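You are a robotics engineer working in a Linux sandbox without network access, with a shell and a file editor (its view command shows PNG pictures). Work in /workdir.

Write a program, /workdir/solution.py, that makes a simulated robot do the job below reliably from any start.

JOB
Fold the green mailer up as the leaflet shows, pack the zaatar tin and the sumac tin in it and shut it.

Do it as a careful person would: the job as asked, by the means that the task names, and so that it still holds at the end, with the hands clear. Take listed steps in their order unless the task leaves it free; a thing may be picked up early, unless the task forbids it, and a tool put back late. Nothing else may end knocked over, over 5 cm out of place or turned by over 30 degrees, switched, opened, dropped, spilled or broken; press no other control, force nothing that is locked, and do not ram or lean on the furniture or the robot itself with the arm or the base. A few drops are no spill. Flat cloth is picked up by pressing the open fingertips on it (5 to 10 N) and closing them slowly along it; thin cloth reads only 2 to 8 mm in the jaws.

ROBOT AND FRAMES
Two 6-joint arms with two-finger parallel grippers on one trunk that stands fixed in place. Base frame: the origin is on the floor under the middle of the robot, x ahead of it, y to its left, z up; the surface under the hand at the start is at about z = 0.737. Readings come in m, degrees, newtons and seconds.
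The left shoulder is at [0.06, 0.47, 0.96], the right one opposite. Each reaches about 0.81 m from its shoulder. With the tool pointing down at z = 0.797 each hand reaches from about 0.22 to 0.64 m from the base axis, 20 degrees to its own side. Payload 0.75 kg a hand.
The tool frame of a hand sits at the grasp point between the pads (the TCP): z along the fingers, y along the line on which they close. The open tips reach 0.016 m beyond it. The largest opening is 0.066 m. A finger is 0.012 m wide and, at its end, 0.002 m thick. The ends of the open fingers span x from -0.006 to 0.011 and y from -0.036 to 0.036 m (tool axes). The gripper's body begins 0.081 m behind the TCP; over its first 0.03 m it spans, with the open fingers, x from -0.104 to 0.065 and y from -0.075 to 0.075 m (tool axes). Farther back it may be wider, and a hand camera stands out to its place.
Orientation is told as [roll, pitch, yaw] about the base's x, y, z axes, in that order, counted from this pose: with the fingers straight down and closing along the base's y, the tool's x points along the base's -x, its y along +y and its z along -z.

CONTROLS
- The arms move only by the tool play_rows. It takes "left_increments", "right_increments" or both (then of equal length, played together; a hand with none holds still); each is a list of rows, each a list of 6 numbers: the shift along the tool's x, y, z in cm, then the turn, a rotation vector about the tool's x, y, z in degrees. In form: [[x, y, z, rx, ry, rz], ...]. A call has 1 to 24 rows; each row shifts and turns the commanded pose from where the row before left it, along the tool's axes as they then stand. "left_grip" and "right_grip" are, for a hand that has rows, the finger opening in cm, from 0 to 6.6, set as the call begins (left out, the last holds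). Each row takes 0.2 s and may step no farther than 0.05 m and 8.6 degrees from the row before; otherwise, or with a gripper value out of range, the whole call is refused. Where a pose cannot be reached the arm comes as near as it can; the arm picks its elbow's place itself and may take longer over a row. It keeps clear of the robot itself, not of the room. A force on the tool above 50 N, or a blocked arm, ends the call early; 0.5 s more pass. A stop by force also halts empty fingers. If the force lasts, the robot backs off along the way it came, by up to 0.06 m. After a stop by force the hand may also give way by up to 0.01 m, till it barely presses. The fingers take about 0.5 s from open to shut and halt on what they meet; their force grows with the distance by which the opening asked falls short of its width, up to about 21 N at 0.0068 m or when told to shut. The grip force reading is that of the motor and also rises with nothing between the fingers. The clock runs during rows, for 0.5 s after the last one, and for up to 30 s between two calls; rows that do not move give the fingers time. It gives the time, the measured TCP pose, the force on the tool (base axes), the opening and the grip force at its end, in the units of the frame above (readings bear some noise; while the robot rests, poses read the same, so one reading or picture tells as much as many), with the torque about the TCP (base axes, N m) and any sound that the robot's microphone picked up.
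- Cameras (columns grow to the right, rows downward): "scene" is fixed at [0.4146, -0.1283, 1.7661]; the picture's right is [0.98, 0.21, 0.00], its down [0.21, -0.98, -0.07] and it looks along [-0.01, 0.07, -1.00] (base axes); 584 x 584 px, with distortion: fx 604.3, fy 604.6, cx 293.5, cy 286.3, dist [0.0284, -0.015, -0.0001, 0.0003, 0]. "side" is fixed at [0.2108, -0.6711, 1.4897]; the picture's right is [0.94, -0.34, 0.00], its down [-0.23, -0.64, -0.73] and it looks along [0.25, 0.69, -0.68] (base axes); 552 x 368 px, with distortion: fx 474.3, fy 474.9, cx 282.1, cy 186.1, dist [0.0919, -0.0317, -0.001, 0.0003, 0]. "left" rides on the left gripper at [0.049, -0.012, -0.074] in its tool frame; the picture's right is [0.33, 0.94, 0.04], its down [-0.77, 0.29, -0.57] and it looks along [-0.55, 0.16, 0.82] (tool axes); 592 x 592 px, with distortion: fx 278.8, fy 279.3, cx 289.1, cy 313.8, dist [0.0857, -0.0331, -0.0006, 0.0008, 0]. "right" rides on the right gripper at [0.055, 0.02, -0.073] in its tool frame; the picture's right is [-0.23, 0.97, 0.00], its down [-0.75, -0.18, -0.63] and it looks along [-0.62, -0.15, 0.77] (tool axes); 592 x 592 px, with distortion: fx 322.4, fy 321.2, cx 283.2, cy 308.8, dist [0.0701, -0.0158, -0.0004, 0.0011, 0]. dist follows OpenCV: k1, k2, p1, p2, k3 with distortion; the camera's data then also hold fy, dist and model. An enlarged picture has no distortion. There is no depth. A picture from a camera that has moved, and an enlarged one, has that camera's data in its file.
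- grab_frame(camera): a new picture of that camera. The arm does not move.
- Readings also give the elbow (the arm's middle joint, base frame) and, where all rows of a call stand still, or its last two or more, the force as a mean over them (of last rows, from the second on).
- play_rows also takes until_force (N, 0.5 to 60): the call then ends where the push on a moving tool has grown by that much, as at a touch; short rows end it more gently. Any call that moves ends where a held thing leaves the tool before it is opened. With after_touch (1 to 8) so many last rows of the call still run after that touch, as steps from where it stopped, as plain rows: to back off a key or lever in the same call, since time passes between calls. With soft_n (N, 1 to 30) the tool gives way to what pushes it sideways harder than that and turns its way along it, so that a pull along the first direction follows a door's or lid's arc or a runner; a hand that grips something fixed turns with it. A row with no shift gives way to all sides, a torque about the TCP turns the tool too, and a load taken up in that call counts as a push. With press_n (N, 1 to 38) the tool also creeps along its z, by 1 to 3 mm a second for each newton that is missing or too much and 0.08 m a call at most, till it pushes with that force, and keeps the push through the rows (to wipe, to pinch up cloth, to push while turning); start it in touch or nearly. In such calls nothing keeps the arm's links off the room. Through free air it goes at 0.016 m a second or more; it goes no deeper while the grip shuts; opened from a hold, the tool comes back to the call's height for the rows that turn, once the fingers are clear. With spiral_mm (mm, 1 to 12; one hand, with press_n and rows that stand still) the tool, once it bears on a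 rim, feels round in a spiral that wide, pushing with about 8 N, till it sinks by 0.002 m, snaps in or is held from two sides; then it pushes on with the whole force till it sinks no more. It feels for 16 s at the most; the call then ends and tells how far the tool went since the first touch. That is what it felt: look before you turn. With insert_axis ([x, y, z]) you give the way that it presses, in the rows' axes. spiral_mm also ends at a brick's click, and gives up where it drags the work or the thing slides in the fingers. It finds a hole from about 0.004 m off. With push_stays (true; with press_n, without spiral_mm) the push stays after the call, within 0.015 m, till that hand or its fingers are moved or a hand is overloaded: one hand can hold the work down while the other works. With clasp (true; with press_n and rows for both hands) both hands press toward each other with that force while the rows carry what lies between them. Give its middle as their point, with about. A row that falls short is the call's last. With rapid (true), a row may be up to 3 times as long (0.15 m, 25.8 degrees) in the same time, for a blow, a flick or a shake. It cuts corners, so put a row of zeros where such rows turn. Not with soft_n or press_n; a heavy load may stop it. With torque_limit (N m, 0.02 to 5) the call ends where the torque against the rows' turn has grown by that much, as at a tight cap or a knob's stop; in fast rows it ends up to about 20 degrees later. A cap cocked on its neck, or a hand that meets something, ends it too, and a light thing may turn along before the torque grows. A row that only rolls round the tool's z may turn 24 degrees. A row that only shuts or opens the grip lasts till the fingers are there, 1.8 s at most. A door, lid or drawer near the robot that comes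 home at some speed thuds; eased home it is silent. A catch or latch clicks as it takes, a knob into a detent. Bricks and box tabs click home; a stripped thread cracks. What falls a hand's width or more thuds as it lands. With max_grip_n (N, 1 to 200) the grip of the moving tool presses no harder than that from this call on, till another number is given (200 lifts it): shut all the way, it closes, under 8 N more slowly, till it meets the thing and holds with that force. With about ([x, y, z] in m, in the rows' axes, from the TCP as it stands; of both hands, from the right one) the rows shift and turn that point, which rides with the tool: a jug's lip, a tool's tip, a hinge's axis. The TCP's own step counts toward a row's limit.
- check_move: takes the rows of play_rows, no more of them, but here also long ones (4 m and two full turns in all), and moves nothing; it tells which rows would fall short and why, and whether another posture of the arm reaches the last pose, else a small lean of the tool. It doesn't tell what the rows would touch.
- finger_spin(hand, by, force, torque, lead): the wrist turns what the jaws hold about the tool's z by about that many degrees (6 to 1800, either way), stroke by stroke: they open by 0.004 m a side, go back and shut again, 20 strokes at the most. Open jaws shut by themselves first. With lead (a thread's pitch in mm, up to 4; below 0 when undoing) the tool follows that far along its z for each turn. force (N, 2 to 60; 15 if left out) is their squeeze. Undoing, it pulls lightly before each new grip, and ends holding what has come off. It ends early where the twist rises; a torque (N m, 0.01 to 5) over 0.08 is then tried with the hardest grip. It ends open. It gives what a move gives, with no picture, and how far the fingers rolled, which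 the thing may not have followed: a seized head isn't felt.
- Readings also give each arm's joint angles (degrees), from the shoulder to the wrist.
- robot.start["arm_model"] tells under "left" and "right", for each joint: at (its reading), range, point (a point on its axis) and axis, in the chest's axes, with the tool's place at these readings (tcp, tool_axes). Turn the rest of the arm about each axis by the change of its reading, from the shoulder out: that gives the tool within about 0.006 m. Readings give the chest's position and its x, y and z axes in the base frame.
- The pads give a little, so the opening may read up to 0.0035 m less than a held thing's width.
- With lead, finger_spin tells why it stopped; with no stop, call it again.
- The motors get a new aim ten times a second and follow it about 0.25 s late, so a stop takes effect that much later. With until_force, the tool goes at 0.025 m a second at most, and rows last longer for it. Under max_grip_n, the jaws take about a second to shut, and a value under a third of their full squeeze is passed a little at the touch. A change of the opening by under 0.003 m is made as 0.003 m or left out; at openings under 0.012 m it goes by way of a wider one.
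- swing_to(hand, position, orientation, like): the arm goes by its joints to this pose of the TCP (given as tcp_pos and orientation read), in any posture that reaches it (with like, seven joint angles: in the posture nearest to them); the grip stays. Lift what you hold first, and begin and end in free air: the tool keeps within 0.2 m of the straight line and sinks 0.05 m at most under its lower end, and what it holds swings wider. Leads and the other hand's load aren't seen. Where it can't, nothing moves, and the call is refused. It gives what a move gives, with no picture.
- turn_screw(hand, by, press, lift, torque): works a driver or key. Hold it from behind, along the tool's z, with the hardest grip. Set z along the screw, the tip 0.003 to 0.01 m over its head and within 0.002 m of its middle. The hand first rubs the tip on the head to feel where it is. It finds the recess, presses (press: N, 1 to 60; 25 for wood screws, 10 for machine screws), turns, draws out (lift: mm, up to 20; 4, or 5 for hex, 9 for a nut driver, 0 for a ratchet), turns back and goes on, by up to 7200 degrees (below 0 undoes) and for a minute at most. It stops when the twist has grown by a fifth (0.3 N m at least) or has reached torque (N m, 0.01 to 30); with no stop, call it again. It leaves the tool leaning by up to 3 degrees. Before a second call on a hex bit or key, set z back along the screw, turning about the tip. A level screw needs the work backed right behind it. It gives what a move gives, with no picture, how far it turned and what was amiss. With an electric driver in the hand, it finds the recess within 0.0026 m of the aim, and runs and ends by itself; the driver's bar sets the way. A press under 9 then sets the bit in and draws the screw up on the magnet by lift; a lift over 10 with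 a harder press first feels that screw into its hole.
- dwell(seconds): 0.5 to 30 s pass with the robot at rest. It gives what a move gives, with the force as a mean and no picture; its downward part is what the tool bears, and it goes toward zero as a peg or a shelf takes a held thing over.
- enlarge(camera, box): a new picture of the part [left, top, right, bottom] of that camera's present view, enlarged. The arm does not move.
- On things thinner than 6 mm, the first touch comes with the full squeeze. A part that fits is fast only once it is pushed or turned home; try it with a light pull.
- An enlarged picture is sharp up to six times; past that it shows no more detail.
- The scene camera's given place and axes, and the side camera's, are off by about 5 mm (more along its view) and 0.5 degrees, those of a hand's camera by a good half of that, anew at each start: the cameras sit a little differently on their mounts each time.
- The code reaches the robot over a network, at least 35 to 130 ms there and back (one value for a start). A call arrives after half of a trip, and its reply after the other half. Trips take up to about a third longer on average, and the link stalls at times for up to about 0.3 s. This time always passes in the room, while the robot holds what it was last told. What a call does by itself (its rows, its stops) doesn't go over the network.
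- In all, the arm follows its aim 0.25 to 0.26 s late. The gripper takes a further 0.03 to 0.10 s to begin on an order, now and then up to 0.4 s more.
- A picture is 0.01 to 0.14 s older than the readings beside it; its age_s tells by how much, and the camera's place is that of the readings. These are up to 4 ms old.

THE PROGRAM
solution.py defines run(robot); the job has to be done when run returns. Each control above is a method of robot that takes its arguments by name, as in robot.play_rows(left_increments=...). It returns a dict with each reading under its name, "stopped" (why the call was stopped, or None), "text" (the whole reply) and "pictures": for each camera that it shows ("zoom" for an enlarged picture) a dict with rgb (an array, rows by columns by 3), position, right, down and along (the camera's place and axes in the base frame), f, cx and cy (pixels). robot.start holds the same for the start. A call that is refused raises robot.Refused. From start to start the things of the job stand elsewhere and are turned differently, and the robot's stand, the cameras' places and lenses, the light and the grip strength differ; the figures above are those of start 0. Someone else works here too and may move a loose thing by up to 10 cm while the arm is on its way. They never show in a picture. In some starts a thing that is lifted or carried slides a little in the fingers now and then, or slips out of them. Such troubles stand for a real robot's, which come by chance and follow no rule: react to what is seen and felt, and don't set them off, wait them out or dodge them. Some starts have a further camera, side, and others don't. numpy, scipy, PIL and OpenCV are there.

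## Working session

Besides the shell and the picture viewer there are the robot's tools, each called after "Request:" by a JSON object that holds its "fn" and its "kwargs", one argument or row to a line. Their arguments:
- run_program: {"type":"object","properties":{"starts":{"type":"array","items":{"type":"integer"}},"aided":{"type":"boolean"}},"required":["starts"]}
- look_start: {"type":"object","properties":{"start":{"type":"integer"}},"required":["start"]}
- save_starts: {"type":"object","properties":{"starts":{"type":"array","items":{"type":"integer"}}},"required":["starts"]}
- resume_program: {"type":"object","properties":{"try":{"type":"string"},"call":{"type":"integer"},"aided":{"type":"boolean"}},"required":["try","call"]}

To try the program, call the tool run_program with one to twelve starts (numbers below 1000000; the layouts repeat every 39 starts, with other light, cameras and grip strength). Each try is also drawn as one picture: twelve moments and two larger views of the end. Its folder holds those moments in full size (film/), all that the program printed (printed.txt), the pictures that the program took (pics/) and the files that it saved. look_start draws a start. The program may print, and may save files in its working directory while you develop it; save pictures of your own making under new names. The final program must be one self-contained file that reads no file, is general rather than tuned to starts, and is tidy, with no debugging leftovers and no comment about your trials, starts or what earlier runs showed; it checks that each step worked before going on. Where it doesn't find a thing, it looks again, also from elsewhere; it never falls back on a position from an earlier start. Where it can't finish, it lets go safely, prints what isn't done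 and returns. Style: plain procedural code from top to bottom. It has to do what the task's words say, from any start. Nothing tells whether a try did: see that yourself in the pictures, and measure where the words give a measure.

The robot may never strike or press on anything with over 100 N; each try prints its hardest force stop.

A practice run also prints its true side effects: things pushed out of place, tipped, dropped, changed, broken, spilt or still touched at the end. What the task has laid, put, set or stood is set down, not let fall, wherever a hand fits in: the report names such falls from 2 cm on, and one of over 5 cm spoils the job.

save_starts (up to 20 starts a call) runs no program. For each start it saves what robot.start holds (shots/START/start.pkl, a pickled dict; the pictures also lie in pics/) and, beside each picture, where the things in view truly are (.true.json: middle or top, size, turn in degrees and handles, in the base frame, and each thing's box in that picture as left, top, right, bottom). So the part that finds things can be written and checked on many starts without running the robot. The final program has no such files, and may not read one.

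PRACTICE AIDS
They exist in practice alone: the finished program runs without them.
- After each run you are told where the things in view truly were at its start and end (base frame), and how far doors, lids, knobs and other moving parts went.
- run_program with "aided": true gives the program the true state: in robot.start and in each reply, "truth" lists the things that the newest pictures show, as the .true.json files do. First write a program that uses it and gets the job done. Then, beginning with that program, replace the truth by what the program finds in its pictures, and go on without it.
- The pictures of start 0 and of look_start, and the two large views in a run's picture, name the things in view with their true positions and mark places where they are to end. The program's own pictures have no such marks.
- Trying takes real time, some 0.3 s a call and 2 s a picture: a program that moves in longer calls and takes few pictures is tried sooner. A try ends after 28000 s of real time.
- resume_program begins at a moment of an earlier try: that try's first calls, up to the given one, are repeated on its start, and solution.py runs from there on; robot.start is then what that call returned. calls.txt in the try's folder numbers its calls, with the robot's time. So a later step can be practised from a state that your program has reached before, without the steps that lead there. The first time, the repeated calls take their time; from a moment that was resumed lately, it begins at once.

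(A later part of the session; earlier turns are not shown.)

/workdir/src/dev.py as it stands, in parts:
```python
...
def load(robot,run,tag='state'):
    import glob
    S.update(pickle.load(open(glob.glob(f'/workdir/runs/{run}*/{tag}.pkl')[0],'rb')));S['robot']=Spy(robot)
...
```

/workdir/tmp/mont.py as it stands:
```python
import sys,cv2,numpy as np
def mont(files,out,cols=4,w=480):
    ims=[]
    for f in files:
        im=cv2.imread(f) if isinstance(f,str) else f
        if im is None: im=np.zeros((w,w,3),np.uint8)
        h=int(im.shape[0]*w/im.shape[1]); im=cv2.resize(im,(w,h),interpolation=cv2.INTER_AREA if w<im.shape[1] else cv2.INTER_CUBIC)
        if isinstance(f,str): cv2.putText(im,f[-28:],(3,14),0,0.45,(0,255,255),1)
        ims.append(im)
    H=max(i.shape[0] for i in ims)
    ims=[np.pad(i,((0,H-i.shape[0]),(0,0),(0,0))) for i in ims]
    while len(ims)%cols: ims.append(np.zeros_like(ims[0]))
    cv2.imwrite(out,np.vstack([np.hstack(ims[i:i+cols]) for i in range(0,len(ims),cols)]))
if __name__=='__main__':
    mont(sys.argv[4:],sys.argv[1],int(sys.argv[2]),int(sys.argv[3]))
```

```bash
cd /workdir && cat src/c_eye.py src/d_job.py
```

```text
# ---------------------------------------------------------------- seeing

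def stated_pose(picture):
    U, _, V = np.linalg.svd(np.c_[picture["right"], picture["down"], picture["along"]])
    return pose(np.array(picture["position"]) * 1000, U @ V)


def project(picture, points, camera=None):
    """Pixels of points in the base frame."""
    camera = picture["pose"] if camera is None else camera
    seen = (np.asarray(points) - camera[:3, 3]) @ camera[:3, :3]
    x, y = (seen[..., i] / np.maximum(seen[..., 2], 1) for i in (0, 1))
    k1, k2, p1, p2 = picture.get("dist", np.zeros(5))[:4]
    r2 = np.minimum(x * x + y * y, 3)
    radial = 1 + k1 * r2 + k2 * r2 * r2 + 2 * np.clip(p1 * y + p2 * x, -0.01, 0.01)
    return np.stack([(x * radial + p2 * r2) * picture["f"] + picture["cx"],
                     (y * radial + p1 * r2) * picture.get("fy", picture["f"]) + picture["cy"]], -1)


def prepared(picture, camera):
    return dict(picture, pose=camera, smooth=cv2.GaussianBlur(picture["rgb"].astype(np.float32), (0, 0), 0.8))


def hand_picture(side):
    picture = S["robot"].grab_frame(camera=HAND[side])["pictures"][HAND[side]]
    picture["bracket"] = np.linalg.inv(read_pose(side)) @ stated_pose(picture)
    return prepared(picture, forward(side, joints(side)) @ picture["bracket"] @ twist(S["mount"][side]))


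def room_picture(name="scene", around=None):
    """A picture of a fixed camera, enlarged to the points around (base frame) if these are given."""
    if around is None:
        picture = S["cameras"][name] = S["robot"].grab_frame(camera=name)["pictures"][name]
    else:
        whole = S["cameras"][name]
        pixels = np.clip(project(whole, around, stated_pose(whole)), 0, whole["rgb"].shape[1::-1])
        box = [int(v) for v in (*pixels.min(0), *pixels.max(0))]
        picture = S["robot"].enlarge(camera=name, box=box)["pictures"]["zoom"]
    return prepared(picture, S["mount"].get(name, pose()) @ stated_pose(picture))


def colours(picture, pixels):
    """The colours at these pixels; NaN outside the picture."""
    where = [pixels[..., 1], pixels[..., 0]]
    return np.stack([map_coordinates(picture["smooth"][..., i], where, order=1, cval=np.nan) for i in range(3)], -1)


def greenness(rgb):
    return (rgb[..., 1] - rgb[..., 0]) / (rgb[..., 1] + rgb[..., 0] + 20)


def top_view(picture, height, xs, ys):
    """The picture laid on a level plane: rows follow xs, columns ys (base frame)."""
    x, y = np.meshgrid(xs, ys, indexing="ij")
    return colours(picture, project(picture, np.stack([x, y, np.full(x.shape, height)], -1)))


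def corners(name, angles):
    outline = np.array(PANELS[name][3])
    return apply(panel(name, angles), np.c_[outline, np.zeros(len(outline))])


def rim_points(name, spacing=4):
    """Points along a panel's edges and the edges' directions there, in the panel's frame."""
    outline = np.array([(x, y, 0) for x, y in PANELS[name][3]])
    points, directions = [], []
    for a, b in zip(outline, np.roll(outline, -1, 0)):
        count = int(np.linalg.norm(b - a) / spacing)
        points += [a + (b - a) * (i + 0.5) / count for i in range(count)]
        directions += [(b - a) / np.linalg.norm(b - a)] * count
    return np.array(points), np.array(directions)


def match_outline(picture, camera, box, angles, radius):
    """Seeks the mailer's outline within radius pixels of where the model has it.

    Gives the model's points (mailer's frame), the pixels found for them and the outline's normals there.
    """
    mask = np.zeros(picture["rgb"].shape[:2], np.uint8)
    points, normals = [], []
    for name in PANELS:
        rim, directions = rim_points(name)
        T = panel(name, angles)
        faces = [apply(T, rim + (0, 0, z)) for z in (-CARD / 2, CARD / 2)]
        low, high = (project(picture, apply(box, face), camera) for face in faces)
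        middle, ahead, inward = (project(picture, apply(box @ T, rim + d), camera)
                                 for d in (0, directions, np.cross((0, 0, 1), directions)))
        normal = (ahead - middle)[:, ::-1] * (1, -1)
        normal *= (np.sign(((middle - inward) * normal).sum(1)) / (np.linalg.norm(normal, axis=1) + 1e-9))[:, None]
        points.append(np.where(((high - low) * normal).sum(1)[:, None] > 0, faces[1], faces[0]))
        normals.append(normal)
        cv2.fillPoly(mask, [np.clip(middle, -3000, 3000).round().astype(np.int32)], 1)
    points, normals = np.vstack(points), np.vstack(normals)
    pixels = project(picture, apply(box, points), camera)
    free = sum(map_coordinates(mask, (pixels + normals * d).T[::-1], order=0, cval=1) for d in (2, 5, 9)) == 0
    points, normals, pixels = points[free], normals[free], pixels[free]

    steps = np.arange(-radius - 5, radius + 5.1, 0.5)
    rgb = colours(picture, pixels[:, None] + normals[:, None] * steps[:, None])
    red, green = rgb[..., 0], greenness(rgb)
    plausible = (green[:, :-20] > 0.07) & (green[:, 16:-4] < green[:, :-20] - 0.06) & (green[:, 16:-4] < 0.06)
    rise = np.nan_to_num(np.where(plausible, red[:, 12:-8] - red[:, 8:-12], 0))
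    near_peak = abs(np.arange(rise.shape[1]) - rise.argmax(1)[:, None]) <= 4
    weight = np.maximum(rise - 0.5 * rise.max(1)[:, None], 0) * near_peak
    found = pixels + normals * (weight @ steps[10:-10] / (weight.sum(1) + 1e-9))[:, None]
    good = rise.max(1) > 6
    return points[good], found[good], normals[good]


def fit_camera(picture, box, radii):
    """The camera's pose that fits the flat blank, the information matrix of that fit and its good points."""
    camera = picture["pose"]
    for radius in radii:
        points, found, normals = match_outline(picture, camera, box, {}, radius)
        points = apply(box, points)

        def misses(x):
            return np.r_[((project(picture, points, camera @ twist(x)) - found) * normals).sum(1), x * radius / 100]

        fit = least_squares(misses, np.zeros(6), loss="cauchy", f_scale=max(0.5, radius / 5), max_nfev=15)
        camera = camera @ twist(fit.x)
    return camera, fit.jac.T @ fit.jac, (abs(fit.fun) < 1).sum()


def level(x):
    return pose(x[:3], rot("z", x[3]))


def fit_box(pictures, box, angles, radii=(16, 8, 4, 3)):
    """The mailer's place on the table that fits these pictures, and the number of good points."""
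    for radius in radii:
        matches = [(picture, *match_outline(picture, picture["pose"], box, angles, radius)) for picture in pictures]

        def misses(x):
            T = box @ level((x[0], x[1], 0, x[2]))
            return np.concatenate([((project(picture, apply(T, points)) - found) * normals).sum(1)
                                   for picture, points, found, normals in matches] + [x / 5])

        fit = least_squares(misses, np.zeros(3), loss="cauchy", f_scale=max(0.7, radius / 5))
        box = box @ level((fit.x[0], fit.x[1], 0, fit.x[2]))
    return box, (abs(fit.fun) < 1.5).sum()


def seek_blank(picture, height):
    """The best match of the flat blank's shape among the green in a picture, and its score (1 is perfect)."""
    cell, half = 5, 64
    xs, ys = np.arange(-200, 950, cell), np.arange(-900, 700, cell)
    green = np.nan_to_num(np.clip((greenness(top_view(picture, height, xs, ys)) - 0.08) / 0.05, -1, 1))
    best = (-1, None)
    for turn in range(-90, 91, 3):
        shape = np.zeros((2 * half + 1,) * 2, np.float32)
        for name in PANELS:
            outline = (corners(name, {}) @ rot("z", turn).T)[:, 1::-1] / cell + half
            cv2.fillPoly(shape, [outline.round().astype(np.int32)], 1)
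        template = 2 * shape - cv2.dilate(shape, np.ones((11, 11)))
        _, score, _, (j, i) = cv2.minMaxLoc(cv2.matchTemplate(green.astype(np.float32), template, cv2.TM_CCORR))
        if score / abs(template).sum() > best[0]:
            best = (score / abs(template).sum(), level((xs[i + half], ys[j + half], height, turn)))
    return fit_box([picture], best[1], {}, (8, 4, 3))[0], best[0]


def solve_calibration(views):
    """Finds the joints' offsets, the hand cameras' seats and the blank's place from views of the blank."""
    box = S["box"]

    def camera(view, offsets, mount):
        return forward(view["side"], view["joints"] + offsets) @ view["bracket"] @ twist(mount)

    for view in views:
        plain = camera(view, 0, np.zeros(6))
        slack = np.array([difference(plain, camera(view, d, np.zeros(6))) for d in np.eye(6) * 0.08])
        view["whiten"] = np.linalg.inv(np.linalg.cholesky(slack.T @ slack + 2 * np.linalg.inv(view["information"])))

    def misses(x):
        placed, own = box @ level(x[24:]), {1: x[:12], -1: x[12:24]}
        return np.concatenate([view["whiten"] @ difference(placed @ view["seen"], camera(view, *own[view["side"]].reshape(2, 6)))
                               for view in views] + [x / ([1, 1, 1, 2, 2, 3, 3, 3, 3, 0.4, 0.4, 0.4] * 2 + [30] * 4)])

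    fit = least_squares(misses, np.zeros(28), loss="soft_l1", f_scale=2)
    for side, own in ((1, fit.x[:12]), (-1, fit.x[12:24])):
        S["offsets"][side], S["mount"][side] = own.reshape(2, 6)
        S["aim"][side] = forward(side, joints(side))
    S["box"] = box @ level(fit.x[24:])
    return np.median(abs(fit.fun))


# ---------------------------------------------------------------- getting ready

def parked(side):
    return np.linalg.inv(S["box"]) @ mirrored(tool((330, 380, 960), 0, 0, -30), side)


def from_shoulder(side, point, least=8):
    """A pose with the tips at point (mailer's frame) that leans toward the shoulder as little as it can."""
    toward = apply(np.linalg.inv(S["box"]), shoulder(side)) - point
    toward = np.degrees(np.arctan2(toward[1], toward[0]))
    for lean in range(least, 41, 4):
        T = tool(point, lean, toward, toward + 180)
        if in_reach(side, S["box"] @ shifted(T, -15 * cos(toward), -15 * sin(toward), -25)):
            return T
    return None


def drag_blank(goal):
    """Both hands press on the flat parts of the blank and slide it to goal (base frame)."""
    way = difference(S["box"], goal)
    stages = [twist(way * part) for part in np.linspace(0, 1, 6)]
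    paths = {}
    for side in HAND:
        for x, y in ((0, 150), (0, 175), (85, 105), (175, 80)):
            path = [from_shoulder(side, apply(stage, (x, y * side, CARD / 2))) for stage in stages]
            if all(T is not None and (S["box"] @ T)[0, 3] > 290 for T in path):
                paths[side] = path
                break
        else:
            raise Failed("the blank is out of reach")
    move({side: shifted(paths[side][0], z=110) for side in HAND}, 45, grip={1: 0, -1: 0}, rest=0)
    move({side: shifted(paths[side][0], z=25) for side in HAND}, rest=0)
    found = touch_down({side: paths[side][0] for side in HAND}, 20)
    paths = {side: [shifted(T, *(found[side] - paths[side][0])[:3, 3]) for T in paths[side]] for side in HAND}
    slide(paths, 12)
    lift_off(HAND, 110)
    S["box"] = goal
    move({side: parked(side) for side in HAND}, 45)


def calibrate():
    """Each hand looks at the flat blank in many postures; from that the arms and cameras are trued."""
    views = []
    for side in HAND:
        for lean, toward, spin in ((15, 120, -58), (35, 90, -100), (25, 90, -155), (5, 120, -188), (20, 180, -130),
                                   (20, -90, -90), (20, -90, 0), (5, 120, 72), (35, 90, 90), (40, 90, 0)):
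            T = tool((35, 115 if toward < 0 else 50, 0), lean, toward, spin) @ pose((20, 0, -170))
            move({side: mirrored(T, side)}, 45, grip={side: 66}, rest=2)
            picture = hand_picture(side)
            camera, information, count = fit_camera(picture, S["box"], (45, 30, 20, 12, 6, 3, 3))
            S.setdefault('dbg',[]).append((picture,S['moving'][side].copy(),count,side,camera))  # DEV
            if count > 50:
                views.append(dict(side=side, joints=inverse(side, read_pose(side)), bracket=picture["bracket"],
                                  seen=np.linalg.inv(S["box"]) @ camera, information=information))
                views[-1]['moving']=S['moving'][side].copy()  # DEV
        move({side: parked(side)}, 45)
    print('cal',solve_calibration(views),min(d[2] for d in S['dbg']),S['offsets'],S['mount'])  # DEV
    S['views']=views;S.pop('dbg')  # DEV
```

```bash
cd /workdir && cat src/e_fold.py src/dev.py; cat ed.py b.sh at.sh; cat src/x.py; cat tmp/x47.py
```

```text
# ---------------------------------------------------------------- folding

def as_left(side):
    """The creases' angles, with those of this side standing for the left ones."""
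    return {name if isinstance(name, str) else (name[0], name[1] * side): angle for name, angle in S["angles"].items()}


def against(hinge, angle, inward, onward, turn=0):
    """A force on a panel's edge: toward its hinge and on along its arc."""
    return hinge[:3, :3] @ (rot("y", -angle) @ (-inward, -inward * np.tan(np.radians(turn)), onward))


def about(hinge, angle):
    return hinge @ pose(axes=rot("y", -angle)) @ np.linalg.inv(hinge)


def back_off(T, distance):
    return T @ pose((0, 0, -distance))


def prise_up(side, name, edge, bow, slant, gap, flip, turn, rises, push, onward):
    """Lifts a panel that lies flat: a pad pushes on its edge and takes it up by friction.

    edge is the place on the edge, from the panel's crease; bow holds the angles that the creases are bent to.
    """
    angles = as_left(side)
    hinge, (reach, along) = crease(name, angles), edge

    def at(part, out):
        point = apply(panel(name, {**angles, **{n: a * part for n, a in bow.items()}}), (reach + out, along, height))
        return pad(pose(point, hinge[:3, :3]), 0, (0, 0, 0), np.interp(part, (0, 1), rises), slant, gap, flip, turn)

    def follow(parts, inward, onward):
        work(side, [at(part, 0) for part in parts], 10, rest=0,
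             force=[against(hinge, part * sum(bow.values()), inward, onward * min(1, 3 * part), turn) for part in parts])

    height = 6 * abs(sin(slant)) - CARD / 2
    work(side, [shifted(at(0, 9), z=80), shifted(at(0, 9), z=9)], 35, gap)
    height += np.clip(touch_down({side: mirrored(at(0, 9), side)}, 4)[side][2, 3] - at(0, 9)[2, 3], -3, 3)
    for inward, down in ((5, 2), (7, 1), (9, 1), (11, 0)):
        work(side, at(0, 0), 3, force=against(hinge, 0, inward, -down, turn))
        short = (mirrored(here(side), side) - at(0, 0))[:3, 3] @ hinge[:3, 0]
        if short < 3.5:
            break
    show(('in', inward, round(short), round(height)))  # DEV
    reach += np.clip(short, -4, 3)
    follow(np.linspace(0, 1, 15)[1:], push, onward)
    show('top', [side])  # DEV
    follow(np.linspace(1, 0.45, 5)[1:], 2, 0)
    work(side, [at(0.45, 12), shifted(at(0.45, 12), z=70)], 15, rest=0)


def push_over(side, name, edge, slant, gap, flip, turn, rises, goal, depth, newtons):
    """Sets a pad behind the raised edge of a panel and folds it to goal. Gives the way back."""
    hinge, (reach, along), start = crease(name, as_left(side)), edge, as_left(side)[name]
    depth = min(depth, reach * sin(start) - 3)

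    def at(angle):
        share = np.clip((angle - rises[1] + 15) / 30, 0, 1)
        behind = pad(hinge, angle, (reach - depth * share, along, -CARD / 2), np.clip(angle, *rises), slant, gap, flip, turn)
        return back_off(behind, -depth * (1 - share))

    clear = pose(hinge[:3, 0] * 9)
    work(side, [shifted(clear @ at(start), z=80), shifted(clear @ back_off(at(start), depth), z=10)], 35, gap, rest=0)
    work(side, [clear @ back_off(at(start), depth), clear @ at(start)], 8)
    work(side, at(start), 4, force=-hinge[:3, 0] * min(newtons, 4), rest=0)
    folding = np.linspace(start, goal, 16)
    work(side, [at(a) for a in folding], 15,
         force=[against(hinge, a, np.interp(np.clip(a, *rises) - a, (15, 55), (0, 5)), newtons, turn) for a in folding])
    show('over', [side])  # DEV
    rest = 0.55 * goal - 10
    return [at(a) for a in np.linspace(goal, rest, 8)] + [clear @ back_off(at(rest), 60)]


def pinching(name, angle, place, slant, flip, angles):
    """The pose in which a hand holds a panel by its faces."""
    return pad(crease(name, angles), angle, (*place, 0), angle, slant, 0, flip)


def pinch(side, T):
    work(side, T, 8)
    work(side, T, grip=0, rest=4)
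    show(('pinch', opening(side)), [side])  # DEV


def lift_by_ear(side, slant, flip):
    ear = ("front ear", 1)
    push_over(side, ear, (55, 22), slant, 28, flip, 0, (62, 62), 60, 18, 2)
    held = pinching(ear, 62, (20, 28), slant, flip, as_left(side))
    pinch(side, held)
    hinge = crease("front", {})
    for part in np.array_split(np.arange(3, 46, 3),S.get('split',1)):  # DEV
        work(side, [about(hinge, a) @ held for a in part], force=[against(hinge, a, 0, 3) for a in part])
        show(part[-1], [side])  # DEV
    work(side, [about(hinge, a) @ held for a in (42, 36, 30, 26)])
    work(side, about(hinge, 26) @ held, grip=28, rest=2)
    work(side, back_off(about(hinge, 26) @ held, 70), 12, rest=0)


def sweep_ear(side, wall, goal, posture):
    """The shut fingers take an ear of a standing wall round to goal and let it spring back."""
    name, angles = (wall + " ear", 1), as_left(side)
    start, rest = angles.get(name, 0) - 20, 0.55 * goal - 20

    def at(angle):
        gives = np.interp(angle, (start + 15, start + 35, 85, 150), (0, 12, 10, 0)) * (angles[wall] < 80)
        along = 22 if wall == "front" else -14
        return tool(apply(crease(name, {wall: angles[wall] + gives}), rot("y", -angle) @ (43, along, -5)), *posture)

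    def clear(angle):
        return shifted(at(angle), y=20 * (angle > 0))

    work(side, [back_off(clear(start), 100), back_off(clear(start), 35)], 35, 0, rest=0)
    work(side, [clear(start)] + [at(a) for a in np.linspace(start, goal, 16)], 12)
    show('swept', [side])  # DEV
    start = max(start, rest - 15)
    work(side, [at(a) for a in np.linspace(goal, rest, 8)] + [clear(rest), back_off(clear(rest), 100)], 20, rest=0)


def hold_front(side, height=25, slant=21):
    """This hand takes the upright front wall by its faces and presses the mailer down."""
    T = pinching("front", 90, (height, -51), -slant, 1, {})
    work(side, [shifted(T, y=40, z=110), shifted(T, z=42)], 35, 24, rest=0)
    pinch(side, T)
    work(side, T, force=(0, 0, -20))


def let_go(side, gap):
    move({side: here(side)}, rest=0)
    move({side: aimed(side)}, grip={side: gap}, rest=2)
    move({side: [shifted(aimed(side), z=40), shifted(aimed(side), y=50 * side, z=110)]}, 15, rest=0)


def on_inner_wall(angles, reach, rise, gap):
    """The hand with its outer pad on the outside of the left inner wall; a gap below 0 means its inner pad."""
    point = apply(panel(("inner", 1), dict(zip(SIDE_WALL, angles))), (reach, 14, -CARD / 2))
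    return pad(pose(point, rot("z", 90)), 0, (0, 0, 0), rise, np.interp(angles[0], (0, 60), (5, 13)), gap, -1)


def raise_side(side):
    """Pushes a lifted side wall upright and bends its inner half inward."""
    start = np.array([as_left(side)[name] for name in SIDE_WALL])
    depth = min(14, on_inner_wall(start, 53, 90, 0)[2, 3] - 4)

    def at(angles):
        share = np.clip((sum(angles) - 60) / 30, 0, 1)
        return back_off(on_inner_wall(angles, 53 - depth * share, 73, 40), -depth * (1 - share))

    before = shifted(at(start), y=8)
    work(side, [shifted(before, z=60), shifted(back_off(before, depth), z=10)], 35, 40, rest=0)
    work(side, [back_off(before, depth), before], 8)
    work(side, at(start), 4, force=(0, -4, 0))
    upright, bent, rest = np.maximum((85, 15, 20), start), (91, 44, 44), (45, 22, 22)
    work(side, [at(a) for a in np.r_[np.linspace(start, upright, 12), np.linspace(upright, bent, 8)]], 8,
         force=np.r_[np.linspace((0, -4, 2), (0, -2, 0), 12), np.linspace((0, -2, 0), (0, -1, -4), 8)])
    zshow('bent', side)  # DEV
    work(side, [at(a) for a in np.linspace(bent, rest, 8)] + [shifted(at(rest), y=10, z=50)], 20, rest=0)


def roll_in(side):
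    """One finger takes the inner wall down while the other backs the outer wall; then they squeeze the tabs home."""
    start = np.array([as_left(side)[name] for name in SIDE_WALL])
    over = [on_inner_wall(a, 33, 90, -60) for a in np.linspace(start, np.maximum(start, (90, 52, 52)), 9)]
    work(side, [shifted(over[0], y=20, z=60), shifted(over[0], y=18, z=25)], 35, 56, rest=0)
    work(side, [shifted(over[0], y=15)] + over, 10, force=np.linspace((0, 0, 0), (0, -1, -3), 10), rest=0)
    zshow('level', side)  # DEV

    def astride(gap, height):
        return pose((-14, 96.5 - gap / 2, height), over[-1][:3, :3])

    work(side, shifted(astride(40, 44), y=8), 4, force=(0, 0, -4), rest=0)
    for gap, height in ((40, 42), (40, 26), (32, 14), (24, 10), (16, 11)):
        work(side, astride(gap, height), 4, gap, force=(0, 0, -5), rest=0)
        zshow((gap, round(opening(side))), side)  # DEV
        if here(side)[2, 3] > height + 10: return  # DEV
    work(side, astride(13, 14), 3, 7, force=(0, 0, -3), rest=3)
    zshow(('shut', opening(side),S['reply'][HAND[side]+'_gripper_force']), side)  # DEV
    for z,down in ((10,15),(7,28),(6,38)):
        work(side, astride(13, z), 3, force=(0, 0, -down))
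        zshow((down, opening(side),round(here(side)[2,3])), side)  # DEV
    work(side, astride(13, 8), force=(0, 0, -3), rest=0)
    work(side, astride(13, 8), grip=24, rest=2)
    work(side, astride(13, 75), 15, rest=0)
    zshow('up', side)  # DEV
    work(side, astride(18, 72), 10, 0, rest=2)
    work(side, [astride(18, 59)] * 2, 5, force=[(0, 0, -4), (0, 0, -22)], rest=2)
    zshow('pressed', side)  # DEV
    lift_off([side], 60)


def hold_ears(side):
    """Lays a finger across each ear of this side and presses them down, which holds both walls upright."""
    angles, name = as_left(side), ("back ear", 1)

    def at(wall, ear):
        return tool(apply(panel(name, {"back": wall, name: ear}), (39, -46.3, 0)), 66, 90, -90) @ pose((-11.5, -19, 19))

    now, upright = (angles["back"], angles[name]), (90, 100)
    start = at(*now)
    work(side, [shifted(start, -10, 70, 60), shifted(start, -4, 40, 16), shifted(start, 0, 0, 10)], 30, 26, rest=0)
    work(side, start, 3, force=(0, 0, -5), rest=0)
    show('on', [side])  # DEV
    work(side, [at(*both) for both in np.linspace(now, upright, 10)], force=(-2, -2, -10))
    show('drawn', [side])  # DEV
    work(side, at(*upright), force=(0, -5, -22))
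    show('pressed', [side])  # DEV


def iron_top(side):
    """The shut fingers, held nearly level, lay the side wall's top over the ears and press its crease in."""
    def at(y, z):
        return tool((-10, y, z), 70, 90, -90) @ pose((-6, 0, 0))

    work(side, [at(175, 140), at(170, 64)], 35, 0, rest=0)
    work(side, [at(120, 68), at(95, 72), at(76, 68)], 10, force=(0, -3, 0), rest=0)
    zshow('laid', side)  # DEV
    for y,z,f in ((73,61,12),(70,59,24),(68,57,34),(68,56,42)):
        work(side, at(y, z), 3, force=(0, -6, -f))
        zshow(f, side)  # DEV
    work(side, [at(72, 70), at(110, 100), at(150, 130)], 20, rest=0)


import pickle
np.set_printoptions(suppress=True,precision=1,linewidth=200)
TN={'front':'front wall','back':'back wall','lid':'lid','tuck':'tuck flap'}
for g,n in HAND.items():
    TN.update({('outer',g):n+' outer wall',('top',g):n+' wall top',('inner',g):n+' inner wall',('front ear',g):n+' front ear',('back ear',g):n+' back ear',('wing',g):n+' lid wing'})
def short(k): return k if isinstance(k,str) else k[0].replace('front ','f').replace('back ','b')+'.LR'[k[1]]
def truth(r=None): return {t['name'].replace('green mailer','').strip():t for t in (r or S['reply']).get('truth',[])}
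def true_box(r=None):
    T=truth(r);m=T[''];return level((*(np.array(m['centre'])*1000),m['yaw']+90))
def show(tag,hs=(),r=None):
    T=TR;m=truth(r).get('');A=S.setdefault('true',{});ch=[]
    for k,v in TN.items():
        if v in T and abs(T[v]['now']-A.get(k,0))>0.9: ch.append(f"{short(k)}={T[v]['now']:.0f}");A[k]=T[v]['now']
    b=''
    if m:
        d=difference(S['box'],true_box(r))[[0,1,2,5]].round().astype(int).tolist()+[m['tilt']]
        if d!=S.get('lastd'): b='box'+str(d).replace(' ','')
        S['lastd']=d
    f=lambda a:str(np.round(a).astype(int).tolist()).replace(' ','')
    print(tag,*['.LR'[g]+'e'+f((here(g)-aimed(g))[:3,3])+'F'+f(S['reply'][HAND[g]+'_wrist_force']) for g in hs],b,*ch,*[l for l in S['reply']['text'].split('\n') if l and not l.startswith(('left','right','chest','t:'))])
TR={}
class Spy:
    def __init__(s,rb): s.rb=rb;s.start=rb and rb.start;s.Refused=rb and rb.Refused
    def __getattr__(s,n):
        def f(**k):
            r=getattr(s.rb,n)(**k);TR.update(truth(r) if 'truth' in r else {})
            if any(w in r['text'].lower() for w in('click','sound','thud','crack')): print('SOUND',{k:v for k,v in r.items() if 'sound' in k or 'hear' in k})
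            return r
        return f
def save(tag='state'):
    pickle.dump({k:v for k,v in S.items() if k not in('robot',)},open(tag+'.pkl','wb'));print('saved',tag,'t',S['reply']['t'])
def load(robot,run,tag='state'):
    import glob
    S.update(pickle.load(open(glob.glob(f'/workdir/runs/{run}*/{tag}.pkl')[0],'rb')));S['robot']=Spy(robot)
def snap(name='side',r=170):
    if name not in S['cameras']: room_picture(name)
    return room_picture(name,apply(S['box'],[(x,y,z) for x in(-r*.7,r*.7) for y in(-r,r) for z in(0,r)]))
def tangles():
    T=TR;A=dict(S['angles'])
    for k,v in TN.items():
        if v in T: A[k]=T[v]['now']
    return A
def keep(p,tag):
    n=S['nk']=S.get('nk',0)+1
    pickle.dump(dict(pics=[{k:v for k,v in q.items() if k!='smooth'} for q in p],box=S['box'],angles=dict(S['angles']),tag=tag,hands={g:here(g) for g in HAND},gaps={g:opening(g) for g in HAND}),open(f'look{n:02d}.pkl','wb'))
def tlook(sides,tag=''):
    """aided stand-in for look()"""
    P=[hand_picture(g) for g in sides]+[snap('scene',215)];T=TR
    if S.get('zs'): zshow('',sides[0])
    for k,v in TN.items():
        if v in T: S['angles'][k]=T[v]['now']
    if '' in T:
        tb=level((*(np.array(T['']['centre'])*1000),T['']['yaw']+90))
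        if 'toff' not in S: S['toff']=S['box']@np.linalg.inv(tb)
        d=difference(S['box'],S['toff']@tb);S['box']=S['box']@level((d[0],d[1],0,d[5]))
    print('LOOK',tag,*[f'{short(k)}={v:.0f}' for k,v in S['angles'].items() if abs(v)>1.5 and abs(v-S.get('la',{}).get(k,0))>.9],'' in T and (d[[0,1,5]].round().astype(int).tolist(),T['']['tilt']));S['la']=dict(S['angles'])
    keep(P,tag)
def zshow(tag,g,cam='side'):
    if cam not in S['cameras']: room_picture(cam)
    room_picture(cam,apply(S['box'],[(x,y*g,z) for x in(-70,70) for y in(70,210) for z in(0,130)]));show(tag,[g])
import re
def sub(f,a,b):
    s=open(f).read();assert s.count(a)==1,(s.count(a),a);open(f,'w').write(s.replace(a,b))
def setfn(f,name,code):
    s=open(f).read();m=re.search(r'^def '+name+r'\(.*?\n\n\n',s,re.S|re.M);code=code.strip('\n');code=code+'\n\n\n' if code else ''
    open(f,'w').write(s[:m.start()]+code+s[m.end():] if m else s+code)
A,B,C,D='src/a_arm.py','src/b_box.py','src/c_eye.py','src/d_job.py'
E='src/e_fold.py'
cat src/a_arm.py src/b_box.py src/c_eye.py src/d_job.py src/e_fold.py src/dev.py ${1:-src/x.py} > solution.py
# call numbers of the saved states of a run
d=$(ls -d runs/$1*); grep saved $d/printed.txt | while read a tag t v; do echo $d $tag $(grep -F "$v" $d/calls.txt | tail -1 | cut -c1-40); done
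VIEW=tool((-25,140,150),5,-60,-60)
def look(g,tag='',fake={}):
    work(g,VIEW,40,66,rest=2);tlook([g],tag)
    if 'log' in S: S['angles'].update({(k if k in('front','back','lid','tuck') else (k,g)):v for k,v in fake.items()})
def ears(g):
    sweep_ear(g,'back',75,(46,108,-85));look(g,'b1',{'back ear':35})
    sweep_ear(g,'back',172,(26,150,-152));look(g,'b2',{'back ear':88,'back':57})
    sweep_ear(g,'front',168,(21,90,-160));look(g,'f',{'front ear':88})
def job():
    g=-1
    S['angles']['outer',-1]=50
    roll_in(g);snap();tlook([g],'rolled');save('d')
def run(robot):
    load(robot,'050','i');job()
VIEW=tool((-25,140,150),5,-60,-60)
def look(g,tag='',fake={}):
    work(g,VIEW,40,66,rest=2);tlook([g],tag)
    if 'log' in S: S['angles'].update({(k if k in('front','back','lid','tuck') else (k,g)):v for k,v in fake.items()})
def ears(g):
    sweep_ear(g,'back',75,(46,108,-85));look(g,'b1',{'back ear':35})
    sweep_ear(g,'back',172,(26,150,-152));look(g,'b2',{'back ear':88,'back':57})
    sweep_ear(g,'front',168,(21,90,-160));look(g,'f',{'front ear':88})
def job():
    g=-1
    ears(g);save('e');S['zs']=1
    prise_up(g,('inner',1),(53.1,8),{('top',1):24,('inner',1):34},0,40,-1,0,(86,98),6,3);look(g,'prised',{'top':6,'inner':15,'outer':0});save('p')
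    raise_side(g);look(g,'raised',{'outer':45,'top':22,'inner':40});save('r')
    hold_front(g,33,12);let_go(-g,24);look(-g,'w');hold_ears(-g);let_go(g,24);look(g,'held',{'back':90});save('h')
    roll_in(g);snap();tlook([g],'rolled');save('d')
def run(robot):
    load(robot,'037','s');job()
```

```bash
cd /workdir && cat src/dry.py src/fake.py tmp/t2.py; ls runs | tail -5; ls tmp | head -100; python - <<'E'
import json
d=json.load(open('shots/0/pics/000_scene.true.json'))
for t in (d if isinstance(d,list) else d.get('things',d)): print(t)
E
```

```text
# offline tools: exec(open('src/dry.py').read())
import sys,warnings;warnings.simplefilter('ignore');sys.path.insert(0,'tmp')
for f in 'a_arm b_box c_eye d_job dev'.split(): exec(open(f'src/{f}.py').read())
from scipy.spatial import cKDTree
from mont import mont
def hexa(lo,hi): return np.array([(x,y,z) for z,(x0,x1,y0,y1) in(lo,hi) for x,y in((x0,y0),(x1,y0),(x1,y1),(x0,y1))],float)
def blk(x0,x1,y0,y1,z0,z1): return hexa((z0,(x0,x1,y0,y1)),(z1,(x0,x1,y0,y1)))
FACES=[(0,1,2,3),(4,5,6,7),(0,1,5,4),(1,2,6,5),(2,3,7,6),(3,0,4,7)]
def parts(gap):
    h=gap/2;P={}
    for n,s in(('f+',1),('f-',-1)):
        P['t'+n]=hexa((0,(-6,6,s*h,s*(h+2))),(-20,(-12,12,s*h,s*(h+8))))
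        P[n]=hexa((-20,(-12,12,s*h,s*(h+8))),(-58,(-24,22,s*h,s*(h+19))));P['b'+n]=blk(-24,22,s*h,s*(h+19),-58,-86)
    P['rail']=blk(-35,30,-75,75,-86,-112);P['cam']=blk(36,66,-32,32,-76,-104);P['d405']=blk(-107,-62,-25,25,-100,-150);P['wrist']=blk(-32,28,-30,30,-112,-230)
    return P
_c={}
def cloud(gap):
    gap=round(gap)
    if gap not in _c:
        pts=[];lab=[]
        for n,v in parts(gap).items():
            for f in FACES:
                a,b,c,d=v[list(f)];sp=4 if 'f' in n else 9;k=[int(np.linalg.norm(e)/sp)+2 for e in(c-d,d-a)]
                q=[(a*(1-s)+b*s)*(1-t)+(d*(1-s)+c*s)*t for s in np.linspace(0,1,k[0]) for t in np.linspace(0,1,k[1])];pts+=q;lab+=[n]*len(q)
        _c[gap]=np.array(pts),np.array(lab)
    return _c[gap]
def pdist(name,ang,P):
    Q=apply(np.linalg.inv(panel(name,ang)),P);o=cv2.convexHull(np.array(PANELS[name][3],'f'))[:,0].astype(float);e=np.roll(o,-1,0)-o
    d=Q[:,None,:2]-o;t=np.clip((d*e).sum(2)/(e*e).sum(1),0,1);dd=np.linalg.norm(d-t[...,None]*e,axis=2).min(1)
    cr=e[:,0]*d[...,1]-e[:,1]*d[...,0];ins=(cr>=0).all(1)|(cr<=0).all(1)
    return np.hypot(np.where(ins,0,dd),Q[:,2])-1.5
def clear(H,gaps,ang,lim=12,skip=()):
    """H {side:pose in box frame} -> {(side,part,thing):dist}"""
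    R={};PP={}
    for g,T in H.items():
        c,lab=cloud(gaps[g]);P=PP[g]=apply(T,c);Bp=apply(S['box'],P)
        D={n:pdist(n,ang,P) for n in PANELS if n not in skip and corners(n,ang)[:,2].max()>4}
        D['table']=np.where(np.char.startswith(lab,'t'),99,P[:,2]-1.5)
        D['plat']=np.hypot(np.maximum(Bp[:,0]-185,0),np.maximum(Bp[:,2]-835,0))
        if len(PP)==2: D['hand']=cKDTree(PP[-g]).query(P)[0]-10
        for n,d in D.items():
            i=d.argmin()
            if d[i]<lim: R['.LR'[g]+':'+short(n)]=(round(d[i]),str(lab[i]))
    return R
def draw(H,gaps,ang,az=-150,el=25,size=400,k=.9):
    V=rot('ZY',[az,-el]);im=np.full((size,size,3),235,'u1');zb=np.full((size,size),-1e9);Q=[]
    for n in PANELS: Q.append((corners(n,ang),(90,170,70)))
    for g,T in H.items():
        for v in parts(gaps[g]).values(): Q+=[(apply(T,v)[list(f)],(200,110,90) if g>0 else (90,100,210)) for f in FACES]
    Y,X=np.mgrid[:size,:size]
    for P,c in Q:
        p=(P-(0,0,70))@V;xy=np.c_[p[:,1]*k+size/2,size/2-p[:,2]*k];m=np.zeros((size,size),'u1');q=[xy.round().astype('i')];cv2.fillPoly(m,q,1);cv2.polylines(m,q,1,2)
        a=np.linalg.lstsq(np.c_[xy,np.ones(len(p))],p[:,0],rcond=None)[0];z=np.clip(a[0]*X+a[1]*Y+a[2],p[:,0].min(),p[:,0].max());s=(m>0)&(z>zb)
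        zb[s]=z[s];im[s]=np.array(c)*(.6+.4/np.sqrt(1+(a[0]**2+a[1]**2)*k*k));im[s&(m==2)]=20
    return im
def qs(g,T): return inverse(g,S['box']@T).round().astype(int).tolist(),in_reach(g,S['box']@T)
S['box']=level((380,0,742,0))
exec(open('src/dry.py').read())
for f in ('e_fold',): exec(open(f'src/{f}.py').read())
import inspect
S.update(aim={},gaps={1:66,-1:66},angles={},skip=(),log=[],lim=8)
for g in HAND: S['aim'][g]=S['box']@parked(g)
here=aimed
def show(*a,**k): pass
def opening(g): return max(S['gaps'][g],3)
def move(paths,step=25,grip=None,force=None,rest=1,**o):
    paths={g:S['box']@np.reshape(p,(-1,4,4)) for g,p in paths.items()};S['gaps'].update(grip or {});W={}
    for i in range(max(map(len,paths.values()))):
        ways={g:difference(S['aim'][g],paths[g][i]) for g in paths};A=dict(S['aim'])
        n=1+int(max(max(np.linalg.norm(w[:3])/15,np.linalg.norm(w[3:])/10) for w in ways.values()))
        for k in range(1,n+1):
            for g in paths:
                S['aim'][g]=between(g,A[g],paths[g][i],k/n);q=inverse(g,S['aim'][g])
                if not in_reach(g,S['aim'][g]) or q[1]>66 or q[4]<14: W['.LR'[g]+('near' if in_reach(g,S['aim'][g]) else 'REACH')]=(0,q.round().astype(int).tolist(),i)
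            for key,v in clear({g:aimed(g) for g in HAND},S['gaps'],S['angles'],30,S['skip']).items():
                if v[0]<(30 if key[2:] in('hand','plat') else S['lim']) and v[0]<W.get(key,(99,))[0]: W[key]=v+(i,)
    S['log'].append(({g:aimed(g) for g in HAND},dict(S['gaps']),dict(S['angles'])))
    fr=[f for f in inspect.stack()[1:] if f.function not in('work','<module>')]
    if W and str(W)!=S.get('lw'): print(len(S['log'])-1,fr[0].function if fr else '',*[f'{k}={v}'.replace(' ','').replace("'",'') for k,v in W.items()])
    S['lw']=str(W)
def touch_down(poses,n): move(poses);return poses
def pics(idx,az=-150,el=25,out='tmp/m.png'):
    ims=[draw(*S['log'][i],az,el,320,.75) for i in idx];ims+=[ims[0]*0]*(-len(ims)%4 if len(ims)>4 else 0)
    cv2.imwrite(out,np.vstack([np.hstack(ims[i:i+4]) for i in range(0,len(ims),4)]))
exec(open('src/fake.py').read());exec(open('src/x.py').read())
def tlook(*a):pass
save=snap=zshow=tlook
load(None,*sys.argv[1:3]);S['skip']=['front']+[(n,g) for n,_ in SIDE_WALL for g in HAND]*(len(sys.argv)>3)
S['gaps']={g:S['reply'][HAND[g]+'_grip_width']*1000 for g in HAND}
job()
053_start27
054_start27
055_start27
056_start27
057_start27
c.py
cal0.pkl
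cal19.pkl
j.py
k.py
m.png
m2.png
mont.py
por.py
r.png
t1.py
t2.py
t3.py
t4.py
top.py
x39.py
x47.py
x54.py
{'name': 'green mailer', 'centre': [0.394, -0.146, 0.738], 'size': [0.186, 0.118, 0.003], 'yaw': -92.0, 'tilt': 0, 'foot_top_z': [0.737, 0.74], 'box': [240, 272, 321, 394]}
{'name': 'zaatar tin', 'centre': [0.451, 0.133, 0.761], 'size': [0.052, 0.052, 0.03], 'yaw': -29.0, 'tilt': 0, 'foot_top_z': [0.746, 0.776], 'box': [325, 161, 357, 195]}
{'name': 'green mailer inside', 'top': [0.398, -0.146, 0.74], 'size': [0.142, 0.091], 'yaw': -92.0}
{'name': 'sumac tin', 'centre': [0.351, 0.147, 0.761], 'size': [0.052, 0.052, 0.03], 'yaw': 118.0, 'tilt': 0, 'foot_top_z': [0.746, 0.776], 'box': [268, 141, 294, 175]}
{'name': 'narrow beech board', 'centre': [0.412, 0.132, 0.741], 'size': [0.106, 0.204, 0.01], 'yaw': -78.0, 'tilt': 0, 'foot_top_z': [0.737, 0.746], 'box': [257, 146, 377, 208]}
{'name': 'green mailer left inner wall', 'centre': [0.401, 0.036, 0.738], 'handles': [[0.401, 0.055, 0.738]], 'moves': 'turns', 'axis': [1.0, -0.04, 0.0], 'pivot': [0.4, 0.009, 0.738], 'now': 0.0, 'shut_open': [90.0, 0.0], 'box': [264, 208, 334, 253]}
{'name': 'green mailer left wall top', 'centre': [0.4, 0.006, 0.738], 'moves': 'turns', 'axis': [1.0, -0.04, 0.0], 'pivot': [0.399, 0.002, 0.738], 'now': 0.0, 'shut_open': [90.0, 0.0], 'box': [263, 238, 328, 257]}
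{'name': 'green mailer left outer wall', 'centre': [0.398, -0.025, 0.738], 'moves': 'turns', 'axis': [1.0, -0.04, 0.0], 'pivot': [0.397, -0.053, 0.738], 'now': -0.0, 'shut_open': [90.0, 0.0], 'box': [253, 240, 330, 289]}
{'name': 'green mailer left front ear', 'centre': [0.313, -0.027, 0.738], 'handles': [[0.318, -0.006, 0.738]], 'moves': 'turns', 'axis': [1.0, -0.04, 0.0], 'pivot': [0.31, -0.053, 0.738], 'now': -0.0, 'shut_open': [90.0, 0.0], 'box': [223, 238, 258, 274]}
{'name': 'green mailer left back ear', 'centre': [0.483, -0.034, 0.738], 'handles': [[0.48, -0.012, 0.738]], 'moves': 'turns', 'axis': [1.0, -0.04, 0.0], 'pivot': [0.484, -0.06, 0.738], 'now': 0.0, 'shut_open': [90.0, 0.0], 'box': [322, 261, 354, 299]}
{'name': 'green mailer right outer wall', 'centre': [0.389, -0.267, 0.738], 'moves': 'turns', 'axis': [-1.0, 0.04, 0.0], 'pivot': [0.39, -0.239, 0.738], 'now': -0.0, 'shut_open': [90.0, 0.0], 'box': [254, 388, 282, 427]}
{'name': 'green mailer right front ear', 'centre': [0.304, -0.259, 0.738], 'handles': [[0.308, -0.28, 0.738]], 'moves': 'turns', 'axis': [-1.0, 0.04, 0.0], 'pivot': [0.303, -0.233, 0.738], 'now': -0.0, 'shut_open': [90.0, 0.0]}
{'name': 'green mailer right wall top', 'centre': [0.388, -0.298, 0.738], 'moves': 'turns', 'axis': [-1.0, 0.04, 0.0], 'pivot': [0.388, -0.294, 0.738], 'now': 0.0, 'shut_open': [90.0, 0.0], 'box': [249, 422, 277, 432]}
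{'name': 'green mailer front wall', 'centre': [0.308, -0.143, 0.738], 'moves': 'turns', 'axis': [0.04, 1.0, 0.0], 'pivot': [0.335, -0.144, 0.738], 'now': 0.0, 'shut_open': [90.0, 0.0], 'box': [195, 267, 253, 373]}
{'name': 'green mailer right inner wall', 'centre': [0.387, -0.328, 0.738], 'handles': [[0.386, -0.347, 0.738]], 'moves': 'turns', 'axis': [-1.0, 0.04, 0.0], 'pivot': [0.388, -0.301, 0.738], 'now': 0.0, 'shut_open': [90.0, 0.0], 'box': [236, 424, 284, 465]}
{'name': 'green mailer right back ear', 'centre': [0.475, -0.265, 0.738], 'handles': [[0.47, -0.286, 0.738]], 'moves': 'turns', 'axis': [-1.0, 0.04, 0.0], 'pivot': [0.478, -0.239, 0.738], 'now': 0.0, 'shut_open': [90.0, 0.0]}
```

View /workdir/start0/pics/000_scene.png

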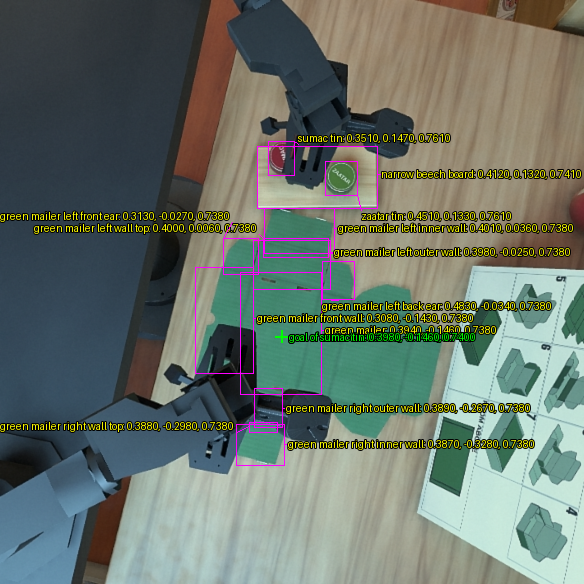

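```bash
cd /workdir && cat tmp/top.py && python - <<'E'
import json,glob,numpy as np
names=set()
for s in range(39):
    T={}
    for f in glob.glob(f'shots/{s}/pics/*.true.json'):
        d=json.load(open(f))
        for t in (d if isinstance(d,list) else d.get('things',d)): T[t['name']]=t
    names|={n for n in T if 'mailer' not in n}
    m=T['green mailer'];b=[v for k,v in T.items() if 'board' in k]
    f=lambda t:(np.array(t['centre'][:2])*1000).round().astype(int).tolist()
    print(s,f(m),int(m['yaw']+90),'B',*([f(b[0]),int(b[0]['yaw']+90),(np.array(b[0]['size'][:2])*1000).astype(int).tolist()] if b else []),[f(T[k]) for k in('zaatar tin','sumac tin') if k in T], 'side' if glob.glob(f'shots/{s}/pics/*side.png') else '')
print(names)
E
```

```text
import pickle,sys,json
sys.path[:0]=['dev','tmp']
from vis0 import *
from mont import mont
ims=[]
for s in range(39):
    st=pickle.load(open(f'shots/{s}/start.pkl','rb'));c=st['pictures']['scene']
    tr=json.load(open(f'shots/{s}/pics/000_scene.true.json'))['things'];m=[t for t in tr if t['name']=='green mailer'][0]
    k=300;X,Y=np.meshgrid(.9-np.arange(int(.8*k))/k,.55-np.arange(int(1.25*k))/k,indexing='ij')
    p=proj(c,campose(c),np.stack([X,Y,X*0+m['centre'][2]],-1)).astype('f')
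    im=cv2.remap(c['rgb'][...,::-1],p[...,0],p[...,1],cv2.INTER_LINEAR);im=np.clip(im*(220/np.percentile(im,98)),0,255).astype('u1')
    cv2.drawMarker(im,(int(.55*k),int((.9-.38)*k)),(0,0,255),0,14,1);cv2.putText(im,str(s),(3,20),0,.7,(0,255,255),2);ims.append(im)
mont(ims[:20],'tmp/m.png',4,375);mont(ims[20:],'tmp/m2.png',4,375)
0 [394, -146] -2 B [412, 132] 12 [106, 204] [[451, 133], [351, 147]] side
1 [263, -118] -2 B [360, 198] -24 [117, 195] [[398, 187], [328, 200]] side
2 [238, -83] 13 B [324, 178] -7 [102, 226] [[281, 164], [377, 149]] side
3 [335, -135] -4 B [435, 166] 149 [112, 221] [[399, 180], [464, 149]] side
4 [334, -160] -17 B [[521, 81], [440, 149]] side
5 [318, -140] -9 B [474, 146] -16 [107, 227] [[408, 142], [508, 140]] side
6 [332, -193] 14 B [381, 155] 4 [111, 225] [[326, 139], [442, 179]] side
7 [296, -164] 28 B [346, 138] 5 [115, 209] [[290, 142], [377, 143]] side
8 [246, -161] -15 B [403, 137] -32 [111, 205] [[456, 115], [376, 161]] side
9 [274, -244] -9 B [376, 82] -21 [108, 212] [[331, 87], [432, 82]] side
10 [312, -228] 3 B [365, 133] -28 [117, 218] [[421, 118], [310, 145]] side
11 [341, -102] -17 B [415, 178] -3 [111, 199] [[439, 183], [350, 179]] side
12 [337, -210] -10 B [329, 125] -3 [105, 207] [[388, 109], [289, 133]] side
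13 [345, -273] 5 B [383, 55] 5 [103, 203] [[430, 32], [327, 77]] side
14 [316, -231] 6 B [376, 86] -5 [118, 221] [[403, 87], [327, 116]] side
15 [354, -96] 4 B [353, 195] 20 [105, 201] [[302, 198], [379, 204]] side
16 [308, -166] 8 B [356, 206] 150 [109, 214] [[387, 200], [305, 242]] side
17 [304, 20] 41 B [270, 296] 10 [116, 210] [[228, 294], [294, 312]] side
18 [299, -174] 17 B [350, 128] 17 [113, 204] [[313, 95], [377, 143]] side
19 [377, -246] 2 B [433, 36] 2 [110, 218] [[357, 44], [460, 23]] side
20 [361, -73] 16 B [379, 214] 10 [118, 204] [[333, 196], [404, 236]] side
21 [335, -129] 8 B [383, 209] 4 [110, 215] [[322, 227], [443, 224]] side
22 [337, -294] -6 B [416, 7] 11 [112, 215] [[349, -23], [458, -5]] side
23 [267, -259] -28 B [351, 53] 210 [111, 222] [[306, 48], [377, 65]] side
24 [341, -36] 51 B [243, 253] 65 [116, 213] [[260, 318], [225, 217]] side
25 [333, -141] 30 B [303, 146] 4 [119, 212] [[256, 134], [358, 126]] side
26 [364, -183] 17 B [369, 148] 8 [109, 215] [[329, 127], [410, 133]] side
27 [327, -68] 5 B [328, 286] 170 [114, 203] [[282, 284], [355, 295]] side
28 [297, -265] 12 B [387, 0] -7 [118, 209] [[413, -4], [344, -5]] side
29 [263, -263] 7 B [337, 112] 9 [110, 214] [[393, 93], [301, 92]] side
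30 [329, -273] -13 B [[321, 85], [425, 53]] side
31 [277, -259] -1 B [372, 28] -14 [114, 206] [[427, -12], [329, 60]] side
32 [320, -71] 2 B [340, 245] 16 [112, 199] [[363, 271], [301, 223]] side
33 [305, -340] -10 B [377, -19] 254 [111, 221] [[368, 38], [367, -50]] side
34 [325, -253] -22 B [338, 67] 0 [118, 218] [[282, 44], [399, 42]] side
35 [304, -214] 25 B [357, 82] 0 [117, 205] [[402, 98], [302, 74]] side
36 [366, -146] -11 B [[288, 121], [379, 124]] side
37 [391, -220] -29 B [355, 98] -4 [107, 220] [[309, 93], [395, 105]] side
38 [322, -230] -11 B [338, 54] -12 [107, 220] [[296, 68], [404, 47]] side
{'zaatar tin', 'lunch carrier frame', 'spray bottle', 'sumac tin', 'narrow beech board'}
```

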